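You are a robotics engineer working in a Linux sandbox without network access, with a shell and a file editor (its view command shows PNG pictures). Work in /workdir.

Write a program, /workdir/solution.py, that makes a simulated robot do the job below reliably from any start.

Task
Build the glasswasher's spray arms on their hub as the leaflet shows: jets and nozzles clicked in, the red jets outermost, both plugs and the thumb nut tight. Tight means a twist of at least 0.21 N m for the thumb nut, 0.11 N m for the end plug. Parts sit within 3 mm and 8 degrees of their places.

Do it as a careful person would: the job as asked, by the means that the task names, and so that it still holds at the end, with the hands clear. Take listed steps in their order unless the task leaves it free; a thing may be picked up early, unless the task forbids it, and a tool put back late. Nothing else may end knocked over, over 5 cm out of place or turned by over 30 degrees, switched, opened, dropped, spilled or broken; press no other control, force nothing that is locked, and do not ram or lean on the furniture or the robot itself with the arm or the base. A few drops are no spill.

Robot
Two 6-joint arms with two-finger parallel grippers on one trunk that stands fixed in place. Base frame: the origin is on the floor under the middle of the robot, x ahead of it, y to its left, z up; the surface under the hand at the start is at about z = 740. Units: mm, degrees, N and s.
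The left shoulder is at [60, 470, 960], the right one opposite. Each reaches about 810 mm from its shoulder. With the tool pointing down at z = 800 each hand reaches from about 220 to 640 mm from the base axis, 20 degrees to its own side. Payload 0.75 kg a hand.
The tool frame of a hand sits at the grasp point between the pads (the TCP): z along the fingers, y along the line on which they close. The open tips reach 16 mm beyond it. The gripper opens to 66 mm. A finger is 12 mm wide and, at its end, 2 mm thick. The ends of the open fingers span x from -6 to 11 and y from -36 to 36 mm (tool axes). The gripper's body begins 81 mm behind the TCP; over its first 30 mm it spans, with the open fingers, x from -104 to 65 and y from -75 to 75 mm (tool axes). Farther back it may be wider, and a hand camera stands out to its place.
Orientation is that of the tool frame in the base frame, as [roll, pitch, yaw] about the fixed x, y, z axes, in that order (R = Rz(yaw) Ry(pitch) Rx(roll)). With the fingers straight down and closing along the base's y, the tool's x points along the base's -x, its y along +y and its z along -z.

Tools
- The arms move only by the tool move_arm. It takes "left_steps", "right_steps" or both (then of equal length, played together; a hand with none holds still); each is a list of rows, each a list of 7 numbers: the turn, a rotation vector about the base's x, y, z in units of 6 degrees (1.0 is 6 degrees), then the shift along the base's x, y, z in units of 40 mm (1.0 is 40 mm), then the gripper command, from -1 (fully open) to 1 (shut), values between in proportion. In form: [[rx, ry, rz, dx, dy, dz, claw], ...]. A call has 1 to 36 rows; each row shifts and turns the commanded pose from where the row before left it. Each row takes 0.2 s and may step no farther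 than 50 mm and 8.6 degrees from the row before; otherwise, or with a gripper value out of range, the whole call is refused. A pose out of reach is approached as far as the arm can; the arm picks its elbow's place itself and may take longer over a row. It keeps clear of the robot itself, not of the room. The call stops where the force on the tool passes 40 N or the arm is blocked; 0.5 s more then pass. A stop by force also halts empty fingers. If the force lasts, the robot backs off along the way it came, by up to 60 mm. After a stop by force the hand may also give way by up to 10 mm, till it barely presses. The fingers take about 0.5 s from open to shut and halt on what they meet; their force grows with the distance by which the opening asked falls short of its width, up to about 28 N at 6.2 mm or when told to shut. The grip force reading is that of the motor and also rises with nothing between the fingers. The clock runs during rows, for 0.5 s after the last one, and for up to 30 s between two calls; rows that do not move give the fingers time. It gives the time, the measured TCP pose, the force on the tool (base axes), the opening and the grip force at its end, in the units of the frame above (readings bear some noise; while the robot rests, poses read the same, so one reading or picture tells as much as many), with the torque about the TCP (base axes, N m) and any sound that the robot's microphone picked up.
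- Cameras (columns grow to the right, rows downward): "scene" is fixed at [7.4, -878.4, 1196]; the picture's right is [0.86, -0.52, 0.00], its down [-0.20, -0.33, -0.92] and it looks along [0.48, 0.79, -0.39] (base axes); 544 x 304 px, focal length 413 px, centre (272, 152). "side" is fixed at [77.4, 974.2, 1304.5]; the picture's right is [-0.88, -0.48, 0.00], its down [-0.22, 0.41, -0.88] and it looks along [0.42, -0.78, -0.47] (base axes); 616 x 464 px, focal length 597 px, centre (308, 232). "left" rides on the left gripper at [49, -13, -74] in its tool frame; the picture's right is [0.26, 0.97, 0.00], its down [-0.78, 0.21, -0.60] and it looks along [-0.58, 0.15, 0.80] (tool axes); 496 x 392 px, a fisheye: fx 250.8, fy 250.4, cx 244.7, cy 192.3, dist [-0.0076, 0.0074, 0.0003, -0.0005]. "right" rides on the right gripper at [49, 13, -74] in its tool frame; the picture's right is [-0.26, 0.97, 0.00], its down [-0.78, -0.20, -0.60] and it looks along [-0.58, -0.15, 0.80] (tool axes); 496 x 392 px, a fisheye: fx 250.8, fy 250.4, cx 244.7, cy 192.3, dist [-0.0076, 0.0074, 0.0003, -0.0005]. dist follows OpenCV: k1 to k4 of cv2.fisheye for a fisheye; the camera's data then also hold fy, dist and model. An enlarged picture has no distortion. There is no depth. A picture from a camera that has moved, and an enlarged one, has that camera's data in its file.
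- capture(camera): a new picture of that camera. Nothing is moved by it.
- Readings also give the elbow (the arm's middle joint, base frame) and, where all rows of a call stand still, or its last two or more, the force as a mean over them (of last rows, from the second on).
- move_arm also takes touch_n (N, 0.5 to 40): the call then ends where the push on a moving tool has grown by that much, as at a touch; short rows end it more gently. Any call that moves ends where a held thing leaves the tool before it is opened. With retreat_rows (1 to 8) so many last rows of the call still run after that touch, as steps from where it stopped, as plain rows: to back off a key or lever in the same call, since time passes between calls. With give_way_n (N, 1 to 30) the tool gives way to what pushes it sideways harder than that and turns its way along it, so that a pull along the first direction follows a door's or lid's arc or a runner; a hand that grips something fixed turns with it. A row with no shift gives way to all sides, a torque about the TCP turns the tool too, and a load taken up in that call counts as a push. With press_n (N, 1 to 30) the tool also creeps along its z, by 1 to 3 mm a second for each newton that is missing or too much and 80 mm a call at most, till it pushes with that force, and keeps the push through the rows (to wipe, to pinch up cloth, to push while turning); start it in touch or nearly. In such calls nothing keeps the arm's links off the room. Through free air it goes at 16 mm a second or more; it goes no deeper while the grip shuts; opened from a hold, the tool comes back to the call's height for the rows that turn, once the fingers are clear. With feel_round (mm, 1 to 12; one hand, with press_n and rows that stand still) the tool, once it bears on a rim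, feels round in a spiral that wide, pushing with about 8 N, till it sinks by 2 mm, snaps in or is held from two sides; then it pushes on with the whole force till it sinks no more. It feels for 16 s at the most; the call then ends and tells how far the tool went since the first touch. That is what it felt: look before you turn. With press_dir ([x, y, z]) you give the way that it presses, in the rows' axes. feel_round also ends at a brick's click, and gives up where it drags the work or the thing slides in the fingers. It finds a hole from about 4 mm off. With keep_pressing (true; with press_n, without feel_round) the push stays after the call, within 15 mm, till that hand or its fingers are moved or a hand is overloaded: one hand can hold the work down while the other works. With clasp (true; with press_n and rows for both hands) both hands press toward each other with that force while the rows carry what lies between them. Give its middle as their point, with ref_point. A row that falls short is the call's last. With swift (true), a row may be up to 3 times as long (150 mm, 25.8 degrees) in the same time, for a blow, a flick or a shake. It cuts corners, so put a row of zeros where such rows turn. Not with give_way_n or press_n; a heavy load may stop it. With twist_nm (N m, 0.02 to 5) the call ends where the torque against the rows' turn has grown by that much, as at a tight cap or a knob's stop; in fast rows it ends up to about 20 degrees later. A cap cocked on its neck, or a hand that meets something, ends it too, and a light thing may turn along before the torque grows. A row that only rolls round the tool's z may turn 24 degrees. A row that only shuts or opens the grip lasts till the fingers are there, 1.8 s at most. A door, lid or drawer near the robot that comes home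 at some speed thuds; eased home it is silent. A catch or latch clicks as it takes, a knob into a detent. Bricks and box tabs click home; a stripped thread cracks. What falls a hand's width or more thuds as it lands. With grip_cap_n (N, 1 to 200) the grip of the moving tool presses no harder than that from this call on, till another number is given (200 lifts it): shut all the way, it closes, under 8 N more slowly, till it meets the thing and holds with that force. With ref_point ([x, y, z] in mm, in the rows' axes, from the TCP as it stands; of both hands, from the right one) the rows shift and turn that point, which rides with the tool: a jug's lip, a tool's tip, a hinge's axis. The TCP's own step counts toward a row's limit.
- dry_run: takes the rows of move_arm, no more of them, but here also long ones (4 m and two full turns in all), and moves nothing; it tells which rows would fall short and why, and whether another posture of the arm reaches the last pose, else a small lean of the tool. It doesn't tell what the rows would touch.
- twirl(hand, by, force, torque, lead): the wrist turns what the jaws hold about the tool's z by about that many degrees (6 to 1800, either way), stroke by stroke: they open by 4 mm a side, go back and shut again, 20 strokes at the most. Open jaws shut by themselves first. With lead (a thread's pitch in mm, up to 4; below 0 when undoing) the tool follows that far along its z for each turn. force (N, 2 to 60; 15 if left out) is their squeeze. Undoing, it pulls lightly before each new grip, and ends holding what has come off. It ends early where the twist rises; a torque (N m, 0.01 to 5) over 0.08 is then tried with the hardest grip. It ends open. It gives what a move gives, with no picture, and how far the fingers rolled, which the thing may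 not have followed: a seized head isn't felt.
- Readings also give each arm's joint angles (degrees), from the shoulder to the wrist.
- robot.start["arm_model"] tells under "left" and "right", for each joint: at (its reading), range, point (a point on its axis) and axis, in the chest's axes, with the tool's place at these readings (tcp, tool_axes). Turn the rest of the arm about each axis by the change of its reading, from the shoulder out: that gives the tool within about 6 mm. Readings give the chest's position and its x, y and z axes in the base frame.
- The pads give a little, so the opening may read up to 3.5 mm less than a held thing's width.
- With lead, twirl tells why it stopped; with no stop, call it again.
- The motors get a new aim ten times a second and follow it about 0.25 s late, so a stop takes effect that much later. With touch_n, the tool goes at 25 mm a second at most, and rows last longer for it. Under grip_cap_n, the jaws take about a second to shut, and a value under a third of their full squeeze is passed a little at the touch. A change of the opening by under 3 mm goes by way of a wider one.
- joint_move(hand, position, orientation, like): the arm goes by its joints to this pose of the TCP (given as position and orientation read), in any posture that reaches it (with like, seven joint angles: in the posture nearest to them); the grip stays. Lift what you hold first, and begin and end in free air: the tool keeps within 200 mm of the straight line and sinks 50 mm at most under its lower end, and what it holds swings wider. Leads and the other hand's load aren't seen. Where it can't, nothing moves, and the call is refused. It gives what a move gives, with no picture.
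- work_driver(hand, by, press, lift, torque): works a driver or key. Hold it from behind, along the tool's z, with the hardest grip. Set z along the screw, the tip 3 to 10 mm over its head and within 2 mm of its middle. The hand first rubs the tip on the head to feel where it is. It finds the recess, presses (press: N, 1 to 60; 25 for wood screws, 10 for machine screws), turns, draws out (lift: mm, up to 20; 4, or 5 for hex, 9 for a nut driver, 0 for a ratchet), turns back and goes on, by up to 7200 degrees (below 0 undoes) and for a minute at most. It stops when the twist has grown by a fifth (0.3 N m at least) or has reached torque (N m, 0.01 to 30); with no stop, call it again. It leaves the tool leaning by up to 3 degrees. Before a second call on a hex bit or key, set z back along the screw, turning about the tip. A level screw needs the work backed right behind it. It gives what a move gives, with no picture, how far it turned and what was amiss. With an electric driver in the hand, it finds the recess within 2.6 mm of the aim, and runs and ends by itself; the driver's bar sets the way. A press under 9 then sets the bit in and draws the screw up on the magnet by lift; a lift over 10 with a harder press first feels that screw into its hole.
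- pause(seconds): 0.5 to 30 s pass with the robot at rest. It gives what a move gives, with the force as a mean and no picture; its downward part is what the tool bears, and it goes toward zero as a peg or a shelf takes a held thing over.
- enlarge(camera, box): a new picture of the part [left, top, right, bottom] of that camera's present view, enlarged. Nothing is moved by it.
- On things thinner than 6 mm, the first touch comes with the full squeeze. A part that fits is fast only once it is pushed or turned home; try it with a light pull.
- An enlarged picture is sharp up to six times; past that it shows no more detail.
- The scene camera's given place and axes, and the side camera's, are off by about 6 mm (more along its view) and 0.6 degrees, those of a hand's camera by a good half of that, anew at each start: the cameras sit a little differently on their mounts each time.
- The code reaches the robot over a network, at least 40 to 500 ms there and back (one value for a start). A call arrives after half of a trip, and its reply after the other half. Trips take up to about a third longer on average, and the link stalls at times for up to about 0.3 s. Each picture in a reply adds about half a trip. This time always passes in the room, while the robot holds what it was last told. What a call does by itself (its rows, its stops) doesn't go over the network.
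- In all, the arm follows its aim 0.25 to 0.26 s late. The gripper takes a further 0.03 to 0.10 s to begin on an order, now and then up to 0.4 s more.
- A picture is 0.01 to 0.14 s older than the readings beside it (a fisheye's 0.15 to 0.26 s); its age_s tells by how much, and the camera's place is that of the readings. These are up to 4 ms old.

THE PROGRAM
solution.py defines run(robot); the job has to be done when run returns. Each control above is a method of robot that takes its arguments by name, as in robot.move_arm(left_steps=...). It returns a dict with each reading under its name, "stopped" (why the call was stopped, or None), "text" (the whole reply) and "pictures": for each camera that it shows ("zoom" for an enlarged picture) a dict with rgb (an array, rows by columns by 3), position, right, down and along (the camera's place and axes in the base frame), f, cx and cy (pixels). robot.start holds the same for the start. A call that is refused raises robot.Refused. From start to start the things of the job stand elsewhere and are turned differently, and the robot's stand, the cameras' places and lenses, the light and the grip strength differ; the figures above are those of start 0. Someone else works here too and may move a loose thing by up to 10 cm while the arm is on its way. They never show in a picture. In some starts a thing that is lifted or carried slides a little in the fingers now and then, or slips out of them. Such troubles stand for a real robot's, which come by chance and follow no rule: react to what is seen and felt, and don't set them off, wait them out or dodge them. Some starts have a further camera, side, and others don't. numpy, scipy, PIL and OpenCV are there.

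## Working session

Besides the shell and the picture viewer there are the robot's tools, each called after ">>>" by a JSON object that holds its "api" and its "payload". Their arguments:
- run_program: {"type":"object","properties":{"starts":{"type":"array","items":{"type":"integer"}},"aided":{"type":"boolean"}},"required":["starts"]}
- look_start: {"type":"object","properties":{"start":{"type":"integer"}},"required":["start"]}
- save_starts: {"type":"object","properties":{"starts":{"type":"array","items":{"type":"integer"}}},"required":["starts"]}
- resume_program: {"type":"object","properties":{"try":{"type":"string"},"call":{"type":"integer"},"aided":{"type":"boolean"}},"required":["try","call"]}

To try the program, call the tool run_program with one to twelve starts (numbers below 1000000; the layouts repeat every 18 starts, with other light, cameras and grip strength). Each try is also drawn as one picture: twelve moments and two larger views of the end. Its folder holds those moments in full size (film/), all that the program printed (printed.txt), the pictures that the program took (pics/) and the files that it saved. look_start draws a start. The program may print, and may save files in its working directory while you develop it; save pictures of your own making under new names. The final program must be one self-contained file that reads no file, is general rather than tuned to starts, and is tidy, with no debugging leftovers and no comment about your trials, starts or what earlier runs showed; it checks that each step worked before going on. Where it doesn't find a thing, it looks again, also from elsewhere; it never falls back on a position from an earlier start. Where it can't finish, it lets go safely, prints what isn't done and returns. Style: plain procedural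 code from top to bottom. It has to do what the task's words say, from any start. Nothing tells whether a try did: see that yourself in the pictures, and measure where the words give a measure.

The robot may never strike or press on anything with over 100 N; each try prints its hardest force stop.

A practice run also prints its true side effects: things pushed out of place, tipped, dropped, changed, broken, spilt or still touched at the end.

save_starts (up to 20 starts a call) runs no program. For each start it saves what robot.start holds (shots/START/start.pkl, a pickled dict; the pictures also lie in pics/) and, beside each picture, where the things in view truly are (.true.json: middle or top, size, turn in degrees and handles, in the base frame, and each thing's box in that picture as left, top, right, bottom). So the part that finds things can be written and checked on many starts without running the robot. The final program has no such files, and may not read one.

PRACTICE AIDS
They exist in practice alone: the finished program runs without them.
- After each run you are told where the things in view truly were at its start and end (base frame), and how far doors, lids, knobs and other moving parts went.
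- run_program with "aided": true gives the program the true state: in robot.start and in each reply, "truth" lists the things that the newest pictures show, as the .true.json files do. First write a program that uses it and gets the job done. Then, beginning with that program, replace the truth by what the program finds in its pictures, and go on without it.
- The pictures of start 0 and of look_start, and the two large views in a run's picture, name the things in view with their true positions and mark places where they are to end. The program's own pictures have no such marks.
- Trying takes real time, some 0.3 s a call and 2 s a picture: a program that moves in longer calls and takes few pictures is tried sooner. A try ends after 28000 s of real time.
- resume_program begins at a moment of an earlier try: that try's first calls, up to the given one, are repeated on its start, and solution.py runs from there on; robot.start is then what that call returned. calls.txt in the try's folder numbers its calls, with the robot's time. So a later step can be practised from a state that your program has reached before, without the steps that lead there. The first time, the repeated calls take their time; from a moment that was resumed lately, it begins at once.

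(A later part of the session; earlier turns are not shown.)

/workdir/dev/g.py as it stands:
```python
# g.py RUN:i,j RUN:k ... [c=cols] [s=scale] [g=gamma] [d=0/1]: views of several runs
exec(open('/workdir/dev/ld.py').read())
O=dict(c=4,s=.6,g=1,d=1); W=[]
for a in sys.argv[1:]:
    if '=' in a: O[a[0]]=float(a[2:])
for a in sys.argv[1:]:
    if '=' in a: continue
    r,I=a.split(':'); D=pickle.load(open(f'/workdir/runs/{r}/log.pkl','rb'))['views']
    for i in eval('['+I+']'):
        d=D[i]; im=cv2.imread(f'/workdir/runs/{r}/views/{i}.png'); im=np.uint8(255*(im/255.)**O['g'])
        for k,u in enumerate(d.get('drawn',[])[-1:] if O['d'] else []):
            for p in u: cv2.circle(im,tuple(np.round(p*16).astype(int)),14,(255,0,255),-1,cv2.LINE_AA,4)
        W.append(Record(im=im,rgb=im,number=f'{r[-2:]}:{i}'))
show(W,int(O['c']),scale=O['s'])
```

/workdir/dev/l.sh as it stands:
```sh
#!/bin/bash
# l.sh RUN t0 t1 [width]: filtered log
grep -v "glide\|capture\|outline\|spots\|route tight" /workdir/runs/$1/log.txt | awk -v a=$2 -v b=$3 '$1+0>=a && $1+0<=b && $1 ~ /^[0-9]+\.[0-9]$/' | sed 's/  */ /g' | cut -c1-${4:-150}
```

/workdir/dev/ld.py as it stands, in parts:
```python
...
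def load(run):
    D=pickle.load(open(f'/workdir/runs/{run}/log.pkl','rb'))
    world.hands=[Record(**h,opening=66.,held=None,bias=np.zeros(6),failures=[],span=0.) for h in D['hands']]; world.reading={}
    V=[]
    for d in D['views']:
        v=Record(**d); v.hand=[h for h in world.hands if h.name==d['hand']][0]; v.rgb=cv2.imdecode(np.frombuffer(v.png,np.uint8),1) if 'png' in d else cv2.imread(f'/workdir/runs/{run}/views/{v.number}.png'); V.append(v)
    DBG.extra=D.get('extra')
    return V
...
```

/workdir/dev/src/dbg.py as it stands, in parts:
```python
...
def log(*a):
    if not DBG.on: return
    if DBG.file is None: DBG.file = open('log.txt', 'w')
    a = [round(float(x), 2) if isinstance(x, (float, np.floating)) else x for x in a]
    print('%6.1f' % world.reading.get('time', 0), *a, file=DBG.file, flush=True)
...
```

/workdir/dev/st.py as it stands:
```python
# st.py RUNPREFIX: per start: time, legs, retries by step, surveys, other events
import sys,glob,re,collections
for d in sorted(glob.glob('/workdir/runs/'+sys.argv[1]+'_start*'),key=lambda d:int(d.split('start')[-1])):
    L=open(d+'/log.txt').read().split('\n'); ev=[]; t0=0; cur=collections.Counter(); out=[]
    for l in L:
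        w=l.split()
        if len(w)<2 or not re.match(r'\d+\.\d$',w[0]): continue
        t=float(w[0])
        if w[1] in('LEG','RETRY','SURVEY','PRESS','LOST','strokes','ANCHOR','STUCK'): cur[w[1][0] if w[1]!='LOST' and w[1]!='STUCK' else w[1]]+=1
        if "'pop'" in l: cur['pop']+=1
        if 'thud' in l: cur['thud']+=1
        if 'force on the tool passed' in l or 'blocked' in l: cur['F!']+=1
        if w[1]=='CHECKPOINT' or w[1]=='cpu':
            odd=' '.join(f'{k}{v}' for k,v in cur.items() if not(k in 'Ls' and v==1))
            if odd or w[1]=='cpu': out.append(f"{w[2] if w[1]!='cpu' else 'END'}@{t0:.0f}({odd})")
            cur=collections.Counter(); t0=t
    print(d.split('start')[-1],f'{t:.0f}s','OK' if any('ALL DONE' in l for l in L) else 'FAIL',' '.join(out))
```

```bash
cd /workdir
python3 dev/st.py 033; sed -n '/CHECKPOINT 17/,$p' runs/033_start41/log.txt | cut -c1-200 | head -70
```

```text
38 1557s OK survey@0(S1) site@54(L2) 2@206(L3) 11@814(L2) 12@874(L2) 14@968(L2) 16@1048(L2 R3) 17@1162(L3 S1) END@1551()
39 1654s OK survey@0(S1) site@68(L2) 6@686(L2) 7@757(L2) 10@894(L3) 15@1173(L2) END@1646()
41 1219s FAIL survey@0(S1) site@57(L3) 2@238(L4) 6@704(L2) 8@782(L2) 10@876(L2) 15@1063(L2) 17@1164(L2) END@1198(F!1)
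42 1986s OK survey@0(S1) 0@112(L4) 3@275(L2 s2) 6@857(L6 S1) 10@1152(L3) 14@1325(L2) 15@1376(L3 R2) 16@1513(L3) 18@1632(L2) END@1981()
43 1539s OK survey@0(S1) site@63(L6) 6@752(L2) 9@883(L2) 15@1102(L2) END@1532()
44 1847s OK survey@0(S1) site@61(L2) 2@231(L4) 4@533(L2) 6@784(L2) 10@957(L3) 15@1176(L2 R2) 16@1276(L4 R6) 18@1521(s2) END@1842()
46 1912s OK survey@0(S1) site@54(L5) 0@192(L9 S3 LOST1) 3@668(s2) 4@844(L2) 5@1044(L2) 6@1106(L2) 9@1217(L2) 10@1274(L2) 14@1425(L2) 15@1487(L2) 17@1593(L2) END@1908()
47 1615s OK survey@0(S1) site@60(L5 S1) 4@576(L2) 6@810(L2) 7@868(L2) 8@909(L2) 10@1029(L2) END@1609()
48 1772s OK survey@0(S1) site@62(L6) 3@346(L2 R2) 4@616(L3) 16@1226(L9) END@1767()
49 1908s OK survey@0(S1) site@64(L5 F!1) 0@228(L6) 4@645(L4) 6@932(L2) 8@1029(L2) 10@1144(L2) 15@1342(L2) 16@1400(L3 R2) 17@1555(L3 R1 LOST1) END@1902()
50 1716s OK survey@0(S1) site@58(L8 F!1) 2@363(L4) 10@967(L3) 12@1060(L4) 15@1243(P1) 16@1299(P1) 17@1370(L2) END@1711()
51 1540s OK survey@0(S1) site@55(L3) 4@399(L2) 6@656(L2) 8@740(L2) 5@830(L2 pop2 P1) 6@904(P1) 7@922(P1) 8@940(P1) 9@954(P1) 10@973(L5) 16@1182(L2) END@1535()
1197.6 CHECKPOINT 17 call 741
1197.6 LEG 18 thumb nut [470.5 260.4 737.7] left [ 30.   0. 120.   0.]  to [450.  102.4 876.4] cost 1.48
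1204.6   inspect thumb nut v 210 [470.5 258.6 737.6] d [-0.1 -1.8 -0.1] tilt 0.17 sup 0.81 0.87
1206.4       glide [ 1.6 -1.   1.8] F [ 0.9 -1.  -0.2] 
1207.2       glide [ 0.2  0.6 -0.4] F [0.8 0.2 0.7] 
1208.5       glide [ 0.5  1.2 -0.3] F [ 1.5 -0.5  0.8] 
1209.9   grip 31.4 30.5
1211.4       glide [-0.6 -0.6 -1.5] F [-1.1  0.1 -3.2] 
1211.4 route tight [  4.3  -1.1 -15.5 -16.9 -11.   -6.5  10.3  27.1  40.   40.   40.   40.   40.   40.   40.   40.   40.   40.   40.   40.   40.   40.   40.   40.   40.   40.   40.   40.   40.   40.  
  40.   40.   40.   40.   40.   40.   40.   40.   40.   40.   40.   40.   40.   40.   40.   40.   40.   36.9  22.9   9. ]
1213.2        move_arm stopped in row 6 (left hand): the force on the tool passed its limit at 40 N (the readings are from after the stop); the commanded pose is now the measured one {'stopped in row 
1214.0 route tight [-21.6 -16.7 -17.3  -1.7  15.2  32.1  40.   40.   40.   40.   40.   40.   40.   40.   39.4  37.5  36.2  35.4  35.1  35.4  36.1  37.3  38.9  40.   40.   40.   40.   40.   40.   40.  
  27.2  17. ]
1219.2   held v 211 [ 5.  -0.  -2.7] [-0.3 41.3  0.9] sup 0.48 toll 0.0
1219.2 Traceback (most recent call last):
  File "solution.py", line 2339, in guarded
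    try: fn(robot)
         ~~^^^^^^^
  File "solution.py", line 2398, in main
    build()
    ~~~~~^^
  File "solution.py", line 2308, in build
    if work_on(step):
       ~~~~~~~^^^^^^
  File "solution.py", line 2295, in work_on
    bring(step)
    ~~~~~^^^^^^
  File "solution.py", line 2279, in bring
    carry_out(leg, step if leg.goal is seat else None)
    ~~~~~~~~~^^^^^^^^^^^^^^^^^^^^^^^^^^^^^^^^^^^^^^^^^
  File "solution.py", line 2138, in carry_out
    fit_on(hand, step)
    ~~~~~~^^^^^^^^^^^^
  File "solution.py", line 2097, in fit_on
    set_aside(hand)
    ~~~~~~~~~^^^^^^
  File "solution.py", line 1873, in set_aside
    raise RuntimeError(f"no place was found for the {part.kind}")
RuntimeError: no place was found for the thumb nut

1219.2 cpu 121.21 MB 269 wall 2336.94
```

```bash
cd /workdir; grep "LEG.*nut" runs/033_start41/log.txt | cut -c1-200; python3 - <<'EOF'
import glob,re,numpy as np
for f in sorted(glob.glob('runs/033_start*/log.txt')):
    s=open(f).read(); o=[]
    for m in re.finditer(r'(\d+\.\d) route tight \[(.*?)\]',s,re.S):
        g=np.array(m.group(2).split(),float)
        if g.min()<2.5: o.append(f'{m.group(1)}:{g.min():.0f}@{g.argmin()}/{len(g)}(s{g[0]:.0f},e{g[-1]:.0f})')
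    print(f[14:16],' '.join(o))
EOF
grep -h -B6 "force on the tool passed" runs/033_start50/log.txt runs/033_start49/log.txt | cut -c1-190; grep -h "stopped in row" runs/033_start49/log.txt | grep -v "torque\|twist" | cut -c1-200
```

```text
 237.5 LEG None thumb nut [576.  48. 740.] left [ 30.   0. 312.   0.]  to [470. 260. 740.] cost 1.93
1197.6 LEG 18 thumb nut [470.5 260.4 737.7] left [ 30.   0. 120.   0.]  to [450.  102.4 876.4] cost 1.48
38 
39 1359.4:-5@0/17(s-5,e9)
41 1211.4:-17@3/53(s4,e9) 1214.0:-22@0/35(s-22,e17)
42 174.5:2@0/19(s2,e20)
43 
44 1332.6:-3@0/20(s-3,e40)
46 
47 
48 
49 
50 
51 
 243.3       glide [-1.2 -1.2  1.6] F [12.5 16.2  0.4] [-6.7 -8.3 -0. ]
 244.8       glide [0.3 0.6 2.7] F [11.3 14.7 -1.6] [-6.2 -7.8 -0. ]
 246.2       glide [-0.4  0.6  3.5] F [10.  14.6 -0.8] [-6.3 -8.  -0. ]
 247.7       glide [-0.2  1.6  4.1] F [10.8 15.4 -2. ] [-6.2 -8.3 -0. ]
 249.9        move_arm stopped in row 4 (right hand): the held thing left the tool; the commanded pose is now the measured one {'stopped in row 4 (right hand)': 'the held thing left the tool
 250.8       glide [ -5.2 -16.3  -3.4] F [-0.5 -0.5 -1.8] [-6.1 -8.9 -0. ]
 253.1        move_arm stopped in row 1 (right hand): the force on the tool passed its limit at 41 N (the readings are from after the stop); the commanded pose is now the measured one {'stop
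 192.8        move_arm stopped in row 4 (left hand): the arm was blocked; the commanded pose is now the measured one {'stopped in row 4 (left hand)': 'the arm was blocked; the commanded pose is now th
1554.2        move_arm stopped in row 5 (left hand): the held thing left the tool; the commanded pose is now the measured one {'stopped in row 5 (left hand)': 'the held thing left the tool; the comman
```

```bash
cd /workdir; dev/l.sh 033_start50 222 345 200 | grep -v "spots\|outline"; dev/l.sh 033_start49 170 230 200 | grep -v "spots\|outline"
```

```text
 222.0 inspect hub v 38 [511.7 -19. 740.5] d [11.7 2.3 -0.3] tilt 0.74 sup 0.67 
 222.0 site (np.float64(11.513539222882674), array([ 390. , -170. , 740.5])) [1.7]
 222.0 LEG None hub [511.7 -19. 740.5] right [ 45. 0. 348. 0.] slide to [ 390. -170. 740.5] cost 2.83
 235.3 inspect hub v 39 [512.1 -19.8 740.9] d [ 0.4 -0.8 0.5] tilt 0.81 sup 0.68 
 240.3 grip 35.4 24.7
 249.9 move_arm stopped in row 4 (right hand): the held thing left the tool; the commanded pose is now the measured one {'stopped in row 4 (right hand)': 'the held thing left the tool; the commanded p
 253.1 move_arm stopped in row 1 (right hand): the force on the tool passed its limit at 41 N (the readings are from after the stop); the commanded pose is now the measured one {'stopped in row 1 (rig
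 257.5 inspect hub v 40 [ 425.3 -140.3 740.3] d [ 0.6 -14.8 -0.6] tilt 0.94 sup 0.76 
 257.5 site (np.float64(10.971556440542125), array([ 390. , -170. , 740.3])) [1.4]
 257.5 LEG None hub [ 425.3 -140.3 740.3] right [ 45. 0. 324. 0.] slide to [ 390. -170. 740.3] cost 1.89
 272.6 inspect hub v 41 [ 425.9 -141.5 740.8] d [ 0.6 -1.2 0.5] tilt 0.91 sup 0.69 
 278.6 grip 35.7 25.0
 287.4 inspect hub v 42 [ 392.4 -172.8 741.1] d [ 1.6 -1.3 0.3] tilt 0.82 sup 0.64 
 287.4 site (np.float64(9.106002016072498), array([ 392.4, -172.8, 741.1])) [0.3]
 287.4 CHECKPOINT site call 156
 287.4 LEG 0 scrap screen [ 548.9 -428. 741.7] right [ 30. 0. 312. 0.] to [ 392.5 -172.9 753.1] cost 1.49
 300.5 inspect scrap screen v 43 [ 550.9 -428.3 740.6] d [ 2. -0.3 -1.1] tilt 0.53 sup 0.63 
 306.2 grip 45.3 25.3
 311.4 held v 44 [ 0. -0.4 -0. ] [ 0.3 0.1 -0.1] sup 0.6 toll 0.0
 311.4 carrier v 45 [ 391.3 -171.7 740.7] d [-1.1 1.1 -0.4] [ 0. -0. -0.1] sup 0.46 82
 316.7 at 33 0 [-0.2 0.1 32.2] [ 0.1 -0.8 0.5]
 318.2 at 0 0 [-0.8 -0.3 1.3] [0.4 0. 1. ]
 322.4 carrier v 47 [ 391.3 -171.7 740.4] d [ 0. 0. -0.3] [ 0. -0.2 0.1] sup 0.68 334
 322.4 seated? 0 v 49 [-0.4 0. -0.6] tilt 0.14 sup 0.7 toll 0.0
 322.4 CHECKPOINT 0 call 176
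 322.4 LEG 1 bearing ring [607. 441.3 739.3] left [ 45. 0. 300. 0.] to [ 391.7 -172.2 794.4] cost 4.19
 332.6 inspect bearing ring v 50 [608. 440.9 738.5] d [ 1. -0.4 -0.8] tilt 0.46 sup 0.7 0.8
 338.9 grip 38.1 25.1
 171.5 inspect nozzle v 30 [341.1 -59.4 740.4] d [-0.5 0.7 -0. ] tilt 0.38 sup 0.86 0.86
 171.5 LEG None hub [554. 144.5 739.9] left [ 45. 0. 276. 0.] slide to [450. 140. 739.9] cost 2.94
 182.3 inspect hub v 31 [554.5 144. 740.8] d [ 0.5 -0.5 0.9] tilt 0.29 sup 0.54 
 187.9 grip 35.7 33.1
 192.8 move_arm stopped in row 4 (left hand): the arm was blocked; the commanded pose is now the measured one {'stopped in row 4 (left hand)': 'the arm was blocked; the commanded pose is now the measu
 200.3 inspect hub v 32 [483.7 148.9 740.6] d [-21.9 -2.9 -0.2] tilt 0.69 sup 0.55 
 200.3 site (np.float64(7.0786188941809645), array([450. , 160. , 740.6])) [1.1]
 200.3 LEG None hub [483.7 148.9 740.6] left [45. 0. 48. 0.] slide to [450. 160. 740.6] cost 2.2
 213.1 inspect hub v 33 [483.1 151.3 740.7] d [-0.5 2.4 0.1] tilt 0.49 sup 0.64 
 218.7 grip 35.5 32.3
 228.1 inspect hub v 34 [452.8 164.7 740.8] d [-0.2 0.3 0. ] tilt 0.49 sup 0.62 
 228.1 site (np.float64(5.155841281089035), array([452.8, 164.7, 740.8])) [0.]
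 228.1 CHECKPOINT site call 109
 228.1 LEG None blue jet [396. -82. 740.] right [15. 0. 48. 0.] to [ 550. -180. 744.] cost 0.6
```

```bash
cd /workdir; dev/l.sh 033_start46 192 640 170 | grep -v "spots\|outline" | head -70; echo; dev/l.sh 033_start48 1226 1420 170 | grep -v "spots\|outline" | head -40
```

```text
 192.2 inspect hub v 35 [415.8 249.9 740.7] d [ 4. 1.9 -0.5] tilt 0.22 sup 0.6 
 192.2 site (np.float64(3.904425599641549), array([415.8, 249.9, 740.7])) [0.]
 192.2 CHECKPOINT site call 111
 192.2 LEG None thumb nut [362. 70. 740.] left [ 7.5 0. 288. 0. ] to [320. 100. 740.] cost 0.68
 200.0 inspect thumb nut v 36 [360.7 68.8 740.4] d [-1.3 -1.2 0.4] tilt 0.18 sup 0.79 0.89
 204.0 grip 31.3 32.9
 207.4 held v 37 [-0.7 0.8 -0.5] [ 0.1 0.1 -0. ] sup 0.86 toll 0.0
 213.7 inspect thumb nut v 38 [319.9 100.6 740.4] d [-0.1 -0.1 -0.2] tilt 0.16 sup 0.83 0.89
 213.7 LEG None thrust washer [379.4 0.4 740.6] right [ 7.5 0. 72. 0. ] to [ 460. -380. 740.] cost 0.94
 224.9 inspect thrust washer v 39 [379.1 1.6 738.7] d [-0.3 1.2 -1.9] tilt 2.94 sup 0.77 0.95
 229.7 grip 28.1 33.0
 235.1 held v 40 [ 0.1 -0.4 0.3] [-0.1 0.3 0. ] sup 0.63 toll 0.0
 241.5 inspect thrust washer v 41 [ 461.4 -378.5 739.5] d [ 0.4 0.2 -0.3] tilt 2.47 sup 0.8 0.93
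 241.5 LEG None blue jet [432. -30. 740.] right [ 7.5 0. 48. 0. ] to [290. -40. 740.] cost 0.6
 246.8 inspect blue jet v 42 [431.8 -28.7 739.7] d [-0.2 1.3 -0.3] tilt 0.55 sup 0.88 0.85
 253.6 grip 16.2 33.4
 257.6 held v 43 [ 1.3 -0.1 -0.5] [ 0.1 0.1 -0. ] sup 0.77 toll 0.0
 264.2 inspect blue jet v 44 [289.1 -40.1 739. ] d [-0. -0.1 -0.5] tilt 0.5 sup 0.87 0.87
 264.2 LEG None scrap screen [ 551. -224.8 743.4] right [15. 0. 24. 0.] to [420. 10. 740.] cost 5.47
 268.4 inspect scrap screen v 45 [ 551.1 -224.3 743.2] d [ 0.2 0.5 -0.1] tilt 0.39 sup 0.54 
 272.5 grip 45.9 33.4
 277.3 held v 46 [-0.5 -0.3 0. ] [ 0. -0.5 0. ] sup 0.56 toll 0.0
 283.8 inspect scrap screen v 47 [420.3 9.7 738.3] d [-0.3 0. -2.9] tilt 0.57 sup 0.54 
 283.8 LEG 0 scrap screen [420.3 9.7 738.3] left [ 30. 0. 252. 0.] to [415.7 249.9 752.7] cost 1.36
 294.4 inspect scrap screen v 48 [421.6 8.5 739.4] d [ 1.3 -1.2 1. ] tilt 0.25 sup 0.62 
 298.4 grip 45.1 33.3
 303.3 held v 49 [-1.2 0.6 -0.2] [ 0.1 0.1 -0. ] sup 0.5 toll 0.0
 303.3 carrier v 50 [416.7 252.4 740.4] d [ 0.9 2.5 -0.3] [-0. -0. 0.1] sup 0.24 146
 309.2 held v 52 [0.1 0.3 0.1] [-0. 0.7 0. ] sup 0.54 toll 0.0
 315.6 inspect scrap screen v 53 [409.7 21.2 739.1] d [-0.2 0.4 -0.8] tilt 0.23 sup 0.66 
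 315.6 SURVEY
 374.3 LEG 0 scrap screen [409.5 20.3 739.5] left [ 30. 0. 336. 0.] to [415.5 249.1 752.5] cost 1.36
 398.1 inspect scrap screen v 76 [409.8 21. 738.5] d [ 0.3 0.7 -1. ] tilt 0.21 sup 0.67 
 402.2 grip 45.1 33.0
 407.0 held v 77 [-2.2 0.8 -1. ] [ 0.1 0.1 -0. ] sup 0.53 toll 0.0
 407.0 carrier v 78 [413.8 248.2 740.9] d [-1.8 -1. 0.4] [ 0. -0. -0.] sup 0.24 144
 411.7 held v 80 [0.3 0.4 0. ] [ 0.1 0.1 -0.1] sup 0.56 toll 0.0
 418.2 inspect scrap screen v 81 [411.4 18.1 739.1] d [ 0. -0.5 -0.7] tilt 0.28 sup 0.67 
 418.2 SURVEY
 477.1 LEG 0 scrap screen [411.1 17.5 739.3] left [ 30. 0. 336. 0.] to [415.4 249.2 752.4] cost 1.36
 499.3 inspect scrap screen v 104 [411.5 18.1 739.3] d [0.5 0.6 0. ] tilt 0.25 sup 0.68 
 503.4 grip 45.1 32.4
 507.2 move_arm stopped in row 10 (left hand): the held thing left the tool; the commanded pose is now the measured one {'stopped in row 10 (left hand)': 'the held thing 
 508.0 LOST scrap screen [417.8 183.4 952.9]
 512.2 SURVEY
 569.5 LEG 0 scrap screen [421.8 68.8 741.8] left [ 30. 0. 276. 0.] to [415.6 249. 752.2] cost 1.41
 592.8 inspect scrap screen v 127 [421.5 70.2 752. ] d [-0.3 1.4 10.1] tilt 12.75 sup 0.46 
 592.8 LEG 0 scrap screen [421.5 70.2 752. ] left [ 30. 0. 312. 0.] to [415.6 249. 752.2] cost 1.03
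 596.7 inspect scrap screen v 128 [420.9 72.1 751.7] d [-0.6 1.9 -0.2] tilt 13.58 sup 0.65 
 600.7 grip 45.6 32.7
 606.3 held v 129 [-1.5 0.6 -0.4] [ 0. -0.4 0. ] sup 0.53 toll 0.0
 606.3 carrier v 130 [411.1 246.4 740.7] d [-4.5 -2.6 0.5] [ 0.1 -0.1 -0.1] sup 0.29 178
 611.3 at 33 0 [ 0.7 -1.3 33.1] [1.3 0.1 0.5]
 612.7 at 0 0 [ 0.3 -5.2 2.2] [4.7 1.1 2.8]
 613.7 at -1 2 [ 0.5 -4.7 -0.7] [-0.9 4.3 4.9]
 617.6 carrier v 132 [415.1 249.8 740.7] d [3.9 3.4 0. ] [-0.1 -0.1 -0. ] sup 0.56 312
 617.6 seated? 0 v 134 [-0.1 0.2 -0.8] tilt 0.1 sup 0.66 toll 0.0
 617.6 CHECKPOINT 0 call 346
 617.6 LEG 1 bearing ring [610.1 319.6 739.5] left [ 15. 3.5 348. 0. ] to [414.9 249.7 794.7] cost 0.93
 622.6 inspect bearing ring v 135 [611. 320. 738.9] d [ 1. 0.4 -0.5] tilt 0.98 sup 0.7 0.8
 626.6 grip 37.8 33.5
 631.3 held v 136 [-0.3 1.1 -0.5] [ 0.1 -0.6 -0. ] sup 0.5 toll 0.0
 631.3 carrier v 137 [415.9 249.5 741.1] d [ 0.8 -0.3 0.3] [-0.2 0.1 0.1] sup 0.65 566
 636.6 at 67 0 [-0.5 -0.2 68.8] [1. 0.2 1.3]
 638.6 at 0 0 [-0.7 0. 1.5] [1. 0.9 1.1]

1226.1 carrier v 207 [386.6 153. 853.8] d [ 0.4 0.2 -0.4] [-0.3 0.1 -0.3] sup 0.69 385
1226.1 seated? 15 v 209 [-0.6 -0.7 1.8] tilt 0.83 sup 0.82 toll 0.0
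1226.1 CHECKPOINT 15 call 692
1226.1 LEG 16 nozzle [628. -54. 740.] right [37.5 3.5 36. 0. ] to [272.1 163.6 862.1] cost 2.73
1237.3 inspect nozzle v 210 [631.8 -63. 745.9] d [ 3.8 -9. 5.9] tilt 90.37 sup 0.78 0.86
1237.3 LEG None nozzle [631.8 -63. 745.9] right [135. 3.5 72. 12. ] to [297.5 -57.5 747. ] cost 33.81
1248.5 inspect nozzle v 211 [628.3 -64.3 752. ] d [-3.5 -1.3 6.1] tilt 108.06 sup 0.46 0.76
1248.5 LEG None nozzle [628.3 -64.3 752. ] right [135. 3.5 48. 0. ] to [297.5 -57.5 747. ] cost 30.99
1260.3 inspect nozzle v 212 [631. -63.5 745.9] d [ 2.7 0.8 -6.1] tilt 90.23 sup 0.76 0.85
1260.3 LEG None nozzle [631. -63.5 745.9] right [135. 3.5 72. 12. ] to [297.5 -57.5 747. ] cost 33.78
1271.2 inspect nozzle v 213 [627.5 -65. 751.4] d [-3.5 -1.6 5.5] tilt 105.65 sup 0.49 0.79
1271.2 LEG None nozzle [627.5 -65. 751.4] right [135. 3.5 48. 0. ] to [297.5 -57.5 747. ] cost 30.76
1282.9 inspect nozzle v 214 [630.8 -63.6 746.2] d [ 3.3 1.5 -5.2] tilt 90.34 sup 0.79 0.87
1282.9 LEG None nozzle [630.8 -63.6 746.2] right [135. 3.5 72. 12. ] to [297.5 -57.5 747. ] cost 33.68
1294.6 inspect nozzle v 215 [631.3 -64.1 746.2] d [ 0.5 -0.6 -0. ] tilt 90.44 sup 0.68 0.8
1301.3 grip 12.9 28.0
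1306.8 held v 216 [-3.4 0.8 3.4] [-1.6 -0.5 -1.6] sup 0.61 toll 0.0
1314.5 inspect nozzle v 217 [299.6 -56.6 746.5] d [0.1 0.3 0.1] tilt 90.68 sup 0.79 0.87
1314.5 LEG None nozzle [299.6 -56.6 746.5] right [-90. 0. 240. 0.] to [300. 30.6 747. ] cost 12.41
1331.2 inspect nozzle v 218 [301.4 -56.3 745.3] d [ 1.8 0.3 -1.3] tilt 90.06 sup 0.78 0.93
1336.2 grip 12.5 27.9
1343.6 held v 219 [-1. 1.1 -1.4] [-0. -0.1 -0.1] sup 0.6 toll 0.0
1351.1 inspect nozzle v 220 [301.1 30.3 745.8] d [ 1.1 -0. 0.2] tilt 89.98 sup 0.78 0.9
1351.1 LEG 16 nozzle [301.1 30.3 745.8] right [37.5 3.5 36. 12. ] to [272.1 163.6 862.1] cost 5.58
1369.4 inspect nozzle v 221 [302.2 28. 745.2] d [ 1. -2.3 -0.6] tilt 89.35 sup 0.83 0.84
1373.9 UNSETTLED 8.64
1376.7 LEG 16 nozzle [302.2 28. 745.2] right [-45. 3.5 228. 0. ] to [272.1 163.6 862.1] cost 6.0
1395.9 inspect nozzle v 222 [301.3 28.7 746.6] d [-0.9 0.6 1.4] tilt 89.9 sup 0.93 0.78
1401.9 grip 12.5 27.9
1410.8 held v 223 [ 0.3 -0.3 0.3] [0.2 0.4 0.2] sup 0.95 toll 0.0
1410.8 carrier v 224 [386.3 153.5 854. ] d [-0.4 0.5 -0.2] [-0.1 -0. -0.1] sup 0.68 55
1415.1 at 0 0 [ 0.8 -1. 3.8] [-0.3 0.2 3. ]
1416.1 at 0 3 [ 0. -0.1 -1.4] [2.4 3.5 5.3]
1419.2 at 0 3 wiggle [-0.1 0.2 -3.2] [-1.5 -3.2 5.1]
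1419.2 held v 226 [ 0.7 -0.1 0.4] [-0.2 1.5 -0.2] sup 0.95 toll 0.0
1419.2 carrier v 227 [386.3 154.3 853.9] d [ 0. 0.8 -0.1] [-0.1 -0.7 1.3] sup 0.57 92
1419.2 entered? [ 0.1 -2.3 -1.6] tilt 1.6
```

```bash
cd /workdir; dev/l.sh 033_start51 830 1060 170 | grep -v "spots\|outline" | head -80
```

```text
 835.3 inspect blue jet v 127 [ 445.1 -280.1 745.9] d [-0.9 -4.1 1.9] tilt 20.47 sup 0.82 0.88
 835.3 LEG 10 blue jet [ 445.1 -280.1 745.9] right [37.5 0. 84. 0. ] to [469.4 117.7 819.1] cost 4.37
 839.4 inspect blue jet v 128 [ 445.5 -279.7 745.8] d [ 0.4 0.5 -0. ] tilt 20.79 sup 0.76 0.84
 845.0 grip 16.7 22.5
 850.4 held v 129 [ 1. 0.6 -1. ] [ 0.2 -2.4 -0.1] sup 0.58 toll 0.0
 850.4 carrier v 130 [394.8 92.2 803.9] d [ 0.9 0.7 -2.9] [ 0. -0.3 0.4] sup 0.81 575
 859.3 at 0 0 [0.9 1.9 7.9] [3.4 6.6 0.4]
 860.4 at 0 3 [-0.9 -0.2 8.4] [0.6 0.2 0.4]
 864.2 at 0 3 wiggle [-0.2 -1.1 -1.1] [1.7 3.5 6.5]
 864.2 held v 132 [-0.1 -0. -0.1] [-0.1 0.2 0.1] sup 0.76 toll 0.0
 864.2 carrier v 133 [394.2 92.1 804.5] d [-0.5 -0. 0.6] [-0.8 1.8 -0.4] sup 0.81 392
 864.2 entered? [-0.2 -0.8 1.1] tilt 1.5
 866.3 at 0 6 [-4.7 -9.2 1. ] [10.4 14.3 4.8]
 866.3 held v 135 [-1.7 0. 0.9] [ 0.2 -5.7 -0.1] sup 0.76 toll 0.0
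 866.3 carrier v 136 [393. 89.5 804.1] d [-1.2 -2.6 -0.5] [ 0.6 -0.1 -3.3] sup 0.79 389
 866.3 entered? [-1. -1.1 1.5] tilt 3.63
 869.4 move_arm {'heard': 'pop'}
 869.4 at 0 8 [-11.7 -15.9 3.4] pop [13.4 16.1 9.2]
 869.4 held v 138 [-2.2 -0.3 0.1] [-0.5 28.1 0.7] sup 0.24 toll 0.0
 869.4 carrier v 139 [390.9 86.2 802.7] d [-2.1 -3.3 -1.4] [ 1. -0.8 -3.3] sup 0.54 446
 869.4 entered? [-7.8 -8.9 3.8] tilt 2.75
 872.1 at 0 11 [-6. -5.8 2.4] pop [-2.7 -3. 14.1]
 872.1 held v 141 [ 0.5 -0.2 -3.9] [ 0.2 29.7 -0.3] sup 0.27 toll 0.0
 872.1 carrier v 142 [391. 86.2 802.7] d [ 0.1 -0. 0. ] [-0.6 -1.4 1.4] sup 0.58 476
 872.1 entered? [-6. -7.8 0.6] tilt 2.86
 875.7 move_arm {'heard': 'snap'}
 877.4 move_arm {'heard': 'pop'}
 877.4 carrier v 144 [391.2 85.7 805.1] d [ 0.3 -0.5 -1.7] [-0.2 0.1 -0.2] sup 0.71 844
 877.4 seated? 10 v 146 [1.1 2.1 5.5] tilt 29.67 sup 0.87 toll 0.0
 877.4 PRESS 5 left [ 7.5 0. 300. 0. ] 0.04
 888.8 carrier v 147 [392.1 81.7 806.6] d [ 0.9 -4. -0.2] [-0. -0.2 0.8] sup 0.75 544
 888.8 seated? 5 v 149 [0.6 0.3 0.8] tilt 0.26 sup 0.88 toll 0.0
 904.0 carrier v 150 [392.7 81.9 806.3] d [ 0.6 0.2 -0.5] [-0.1 -0. -0. ] sup 0.76 552
 904.0 seated? 5 v 152 [0.6 0.3 0.9] tilt 0.19 sup 0.88 toll 0.0
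 904.0 CHECKPOINT 5 call 570
 904.0 PRESS 6 left [ 15. 0. 324. 0.] 0.07
 908.0 carrier v 153 [395.5 82.9 806.2] d [ 2.8 1. -0.6] [-0.3 0.2 -0.2] sup 0.69 421
 908.0 seated? 6 v 155 [-1.7 0.3 1.1] tilt 0.62 sup 0.9 toll 0.0
 922.4 carrier v 156 [394.9 82.6 805.9] d [-0.5 -0.3 -1. ] [-0.4 0.3 3.3] sup 0.68 430
 922.4 seated? 6 v 158 [-1.7 0.6 1.5] tilt 0.7 sup 0.9 toll 0.0
 922.4 CHECKPOINT 6 call 588
 922.4 PRESS 7 left [ 7.5 0. 300. 0. ] 0.05
 926.2 carrier v 159 [392.3 81.4 806.6] d [-2.7 -1.2 -0.2] [-0.1 -0.3 0.3] sup 0.73 786
 926.2 seated? 7 v 161 [0.5 0.1 0.5] tilt 0.26 sup 0.89 toll 0.0
 940.4 carrier v 162 [392.7 81.5 806.9] d [0.5 0.1 0. ] [-0.2 -0.4 -0.1] sup 0.75 792
 940.4 seated? 7 v 164 [0.6 0.1 0.7] tilt 0.2 sup 0.89 toll 0.0
 940.4 CHECKPOINT 7 call 606
 940.4 PRESS 8 left [ 7.5 0. 300. 0. ] 0.09
 943.9 carrier v 165 [393.2 82.1 807.2] d [0.5 0.7 0.4] [-0.1 -0.3 -0. ] sup 0.71 804
 943.9 seated? 8 v 167 [-0.1 -0.2 0.5] tilt 0.25 sup 0.87 toll 0.0
 950.3 move_arm {'heard': 'snap'}
 954.2 carrier v 168 [393. 82.2 807.3] d [-0.2 0.1 0.5] [-0.1 -0.4 0.5] sup 0.71 772
 954.2 seated? 8 v 170 [ 0.3 -0.2 -0.4] tilt 0.22 sup 0.9 toll 0.0
 954.2 CHECKPOINT 8 call 621
 954.2 PRESS 9 left [ 7.5 0. 300. 0. ] 0.04
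 957.9 carrier v 171 [393.1 81.9 807.5] d [ 0. -0.3 0.7] [-0.1 -0.2 -0. ] sup 0.69 1331
 957.9 seated? 9 v 173 [ 0. -0. -0.1] tilt 0.31 sup 0.89 toll 0.0
 973.2 carrier v 174 [393.5 81.9 807.4] d [0.4 0. 0.6] [-0.1 -0.3 -0.1] sup 0.69 1305
 973.2 seated? 9 v 176 [ 0.1 -0. 0.3] tilt 0.29 sup 0.89 toll 0.0
 973.2 CHECKPOINT 9 call 640
 973.2 LEG 10 blue jet [462.4 95. 820.7] left [15. 3.5 0. 0. ] to [469.3 107.2 821.3] cost 0.65
 977.7 inspect blue jet v 177 [469.3 109.8 826.1] d [ 7. 14.8 5.4] tilt 30.57 sup 0.82 0.83
 977.7 LEG 10 blue jet [469.3 109.8 826.1] left [ 30. 3.5 300. 0. ] to [469.3 107.2 821.3] cost 1.31
 985.4 inspect blue jet v 178 [469.4 108.3 826.2] d [ 0.1 -1.6 0.1] tilt 30.38 sup 0.82 0.89
 985.4 carrier v 179 [392.8 81.8 808. ] d [-0.7 -0.2 1.1] [-0.5 0.3 -0.5] sup 0.67 1108
 985.4 seated? 10 v 181 [-0.7 -3.2 2.5] tilt 8.6 sup 0.37 toll 0.3
 992.6 grip 0.0 17.4
 996.0 LEG 10 blue jet [469.4 108.3 826.2] left [ 15. 3.5 348. 0. ] to [469. 106.6 820.9] cost 1.1
 999.3 inspect blue jet v 182 [469.6 108.4 824.8] d [ 0.2 0.2 -1.4] tilt 19.76 sup 0.83 0.79
 999.3 LEG 10 blue jet [469.6 108.4 824.8] left [ 15. 3.5 264. 0. ] to [469. 106.6 820.9] cost 0.82
1003.8 inspect blue jet v 183 [469.1 107.1 824.2] d [-0.5 -1.3 -0.6] tilt 19.32 sup 0.9 0.88
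1003.8 carrier v 184 [392.3 81.4 807.2] d [-0.5 -0.4 0.3] [-0.3 -0.2 0.2] sup 0.72 874
1003.8 seated? 10 v 186 [0.7 0.7 3.2] tilt 19.41 sup 0.9 toll 0.0
1009.8 UNSETTLED 3.9
1012.2 LEG 10 blue jet [469.1 107.1 824.2] left [ 7.5 3.5 48. 0. ] to [468.3 106.3 820.8] cost 1.01
1018.1 inspect blue jet v 187 [468.7 109.2 824. ] d [-0.4 2.1 -0.2] tilt 18.08 sup 0.84 0.76
1018.1 carrier v 188 [392.4 83.3 806.5] d [ 0. 1.9 -0.3] [ 0.2 -0. -0. ] sup 0.7 1007
1018.1 seated? 10 v 190 [0.7 0.8 4.2] tilt 17.62 sup 0.83 toll 0.0
1028.1 grip 16.7 21.9
1033.1 held v 191 [-0.4 0.5 0.7] [ 0.5 0.1 -0.1] sup 0.74 toll 0.0
```

```bash
cd /workdir; python3 dev/g.py 033_start46:50,51,78,79,130,131 c=3 s=0.8 g=0.8; cat > /tmp/s1.py <<'EOF'
import glob,re,pickle,numpy as np
from types import SimpleNamespace
R=[]
for d in sorted(glob.glob('runs/033_start*')+glob.glob('runs/029_start*')):
    V=pickle.load(open(d+'/log.pkl','rb'))['views']; cur=None
    for l in open(d+'/log.txt'):
        m=re.search(r'LEG (\S+) (.*?) \[.*?\] (\w+) \[(.*?)\].*cost (\S+)',l)
        if m:
            cur=None
            if m.group(1)!='None' and ('jet' in m.group(2) or 'nozzle' in m.group(2)): cur=dict(run=d[5:8]+'_'+d[-2:],t=l[:6],kind=m.group(2),lean=float(m.group(4).split()[0]),cost=float(m.group(5)),el=None,lat=0,F=0,retry=0,n=0); R.append(cur)
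        if not cur: continue
        m=re.search(r'carrier v (\d+)',l)
        if m and cur['el'] is None: cur['el']=V[int(m.group(1))]['joints'][2]
        if '    at ' in l:
            a=re.findall(r'\[(.*?)\]',l); o=np.array(a[0].split(),float); F=np.array(a[-1].split(),float); cur['lat']=max(cur['lat'],np.hypot(*o[:2])); cur['F']=max(cur['F'],np.hypot(*F[:2])); cur['n']+=1
        cur['retry']+='RETRY' in l
R=[r for r in R if r['n']]
for lo,hi in ((0,25),(25,30),(30,35),(35,40),(40,50),(50,60),(60,80),(80,150)):
    Q=[r for r in R if lo<=r['el']<hi]
    if Q: print(lo,hi,len(Q),'lat',np.percentile([r['lat'] for r in Q],[50,90,100]).round(1),'F',np.percentile([r['F'] for r in Q],[50,90,100]).round(1),'retry',np.mean([r['retry'] for r in Q]).round(2),'cost',np.mean([r['cost'] for r in Q]).round(1))
for r in R:
    if r['retry'] or r['lat']>6: print({k:(round(float(v),1) if not isinstance(v,str) else v) for k,v in r.items()})
EOF
python3 /tmp/s1.py
```

```text
0 25 2 lat [10.3 17.8 19.7] F [13.4 19.4 20.9] retry 0.0 cost 4.6
25 30 4 lat [2.4 3.6 3.8] F [ 4.5  9.3 11.2] retry 0.0 cost 3.1
30 35 12 lat [1.6 2.9 3.5] F [ 6.5 10.3 13.2] retry 0.08 cost 1.7
35 40 17 lat [1.2 2.4 5.1] F [ 5.8  9.4 11.6] retry 0.0 cost 2.0
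40 50 39 lat [1.3 2.8 4.7] F [5.5 8.8 9.9] retry 0.18 cost 1.3
50 60 25 lat [1.3 2.4 3.1] F [ 4.9  8.  11. ] retry 0.12 cost 1.6
60 80 55 lat [1.2 2.7 7.7] F [4.3 6.4 8.8] retry 0.05 cost 1.5
80 150 89 lat [1.4 3.1 6.4] F [3.4 6.4 8.6] retry 0.19 cost 1.2
{'run': '029_28', 't': '1412.2', 'kind': 'nozzle', 'lean': 15.0, 'cost': 0.5, 'el': 83.7, 'lat': 4.6, 'F': 7.1, 'retry': 2.0, 'n': 7.0}
{'run': '029_29', 't': '1019.9', 'kind': 'nozzle', 'lean': 30.0, 'cost': 1.5, 'el': 34.4, 'lat': 3.0, 'F': 7.6, 'retry': 1.0, 'n': 6.0}
{'run': '029_30', 't': ' 989.0', 'kind': 'red jet', 'lean': -60.0, 'cost': 14.8, 'el': 112.4, 'lat': 6.4, 'F': 2.4, 'retry': 1.0, 'n': 3.0}
{'run': '029_31', 't': '1293.2', 'kind': 'nozzle', 'lean': 22.5, 'cost': 1.0, 'el': 52.0, 'lat': 2.2, 'F': 11.0, 'retry': 2.0, 'n': 10.0}
{'run': '029_35', 't': '1143.4', 'kind': 'nozzle', 'lean': 0.0, 'cost': 1.5, 'el': 89.6, 'lat': 4.8, 'F': 4.0, 'retry': 5.0, 'n': 15.0}
{'run': '029_36', 't': '1224.8', 'kind': 'nozzle', 'lean': 15.0, 'cost': 0.5, 'el': 45.2, 'lat': 3.1, 'F': 8.0, 'retry': 2.0, 'n': 10.0}
{'run': '029_37', 't': '1537.2', 'kind': 'nozzle', 'lean': 15.0, 'cost': 0.8, 'el': 40.6, 'lat': 3.3, 'F': 8.2, 'retry': 1.0, 'n': 7.0}
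{'run': '029_40', 't': '1176.7', 'kind': 'nozzle', 'lean': 22.5, 'cost': 0.9, 'el': 42.1, 'lat': 2.7, 'F': 6.2, 'retry': 1.0, 'n': 7.0}
{'run': '029_40', 't': '1369.9', 'kind': 'nozzle', 'lean': 45.0, 'cost': 13.3, 'el': 70.7, 'lat': 7.7, 'F': 6.9, 'retry': 1.0, 'n': 9.0}
{'run': '033_38', 't': '1074.4', 'kind': 'nozzle', 'lean': -45.0, 'cost': 6.2, 'el': 49.0, 'lat': 4.7, 'F': 5.8, 'retry': 3.0, 'n': 13.0}
{'run': '033_42', 't': '1405.9', 'kind': 'nozzle', 'lean': 15.0, 'cost': 0.8, 'el': 93.6, 'lat': 3.4, 'F': 5.3, 'retry': 2.0, 'n': 7.0}
{'run': '033_44', 't': '1204.2', 'kind': 'nozzle', 'lean': 15.0, 'cost': 1.0, 'el': 75.7, 'lat': 4.1, 'F': 5.7, 'retry': 2.0, 'n': 10.0}
{'run': '033_44', 't': '1287.3', 'kind': 'nozzle', 'lean': 52.5, 'cost': 8.8, 'el': 57.4, 'lat': 1.7, 'F': 7.6, 'retry': 1.0, 'n': 4.0}
{'run': '033_44', 't': '1344.2', 'kind': 'nozzle', 'lean': 22.5, 'cost': 1.1, 'el': 121.7, 'lat': 5.8, 'F': 4.5, 'retry': 5.0, 'n': 15.0}
{'run': '033_49', 't': '1442.7', 'kind': 'nozzle', 'lean': 15.0, 'cost': 0.9, 'el': 106.6, 'lat': 1.0, 'F': 4.8, 'retry': 2.0, 'n': 6.0}
{'run': '033_51', 't': ' 835.3', 'kind': 'blue jet', 'lean': 37.5, 'cost': 4.4, 'el': 22.8, 'lat': 19.7, 'F': 20.9, 'retry': 0.0, 'n': 6.0}
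```

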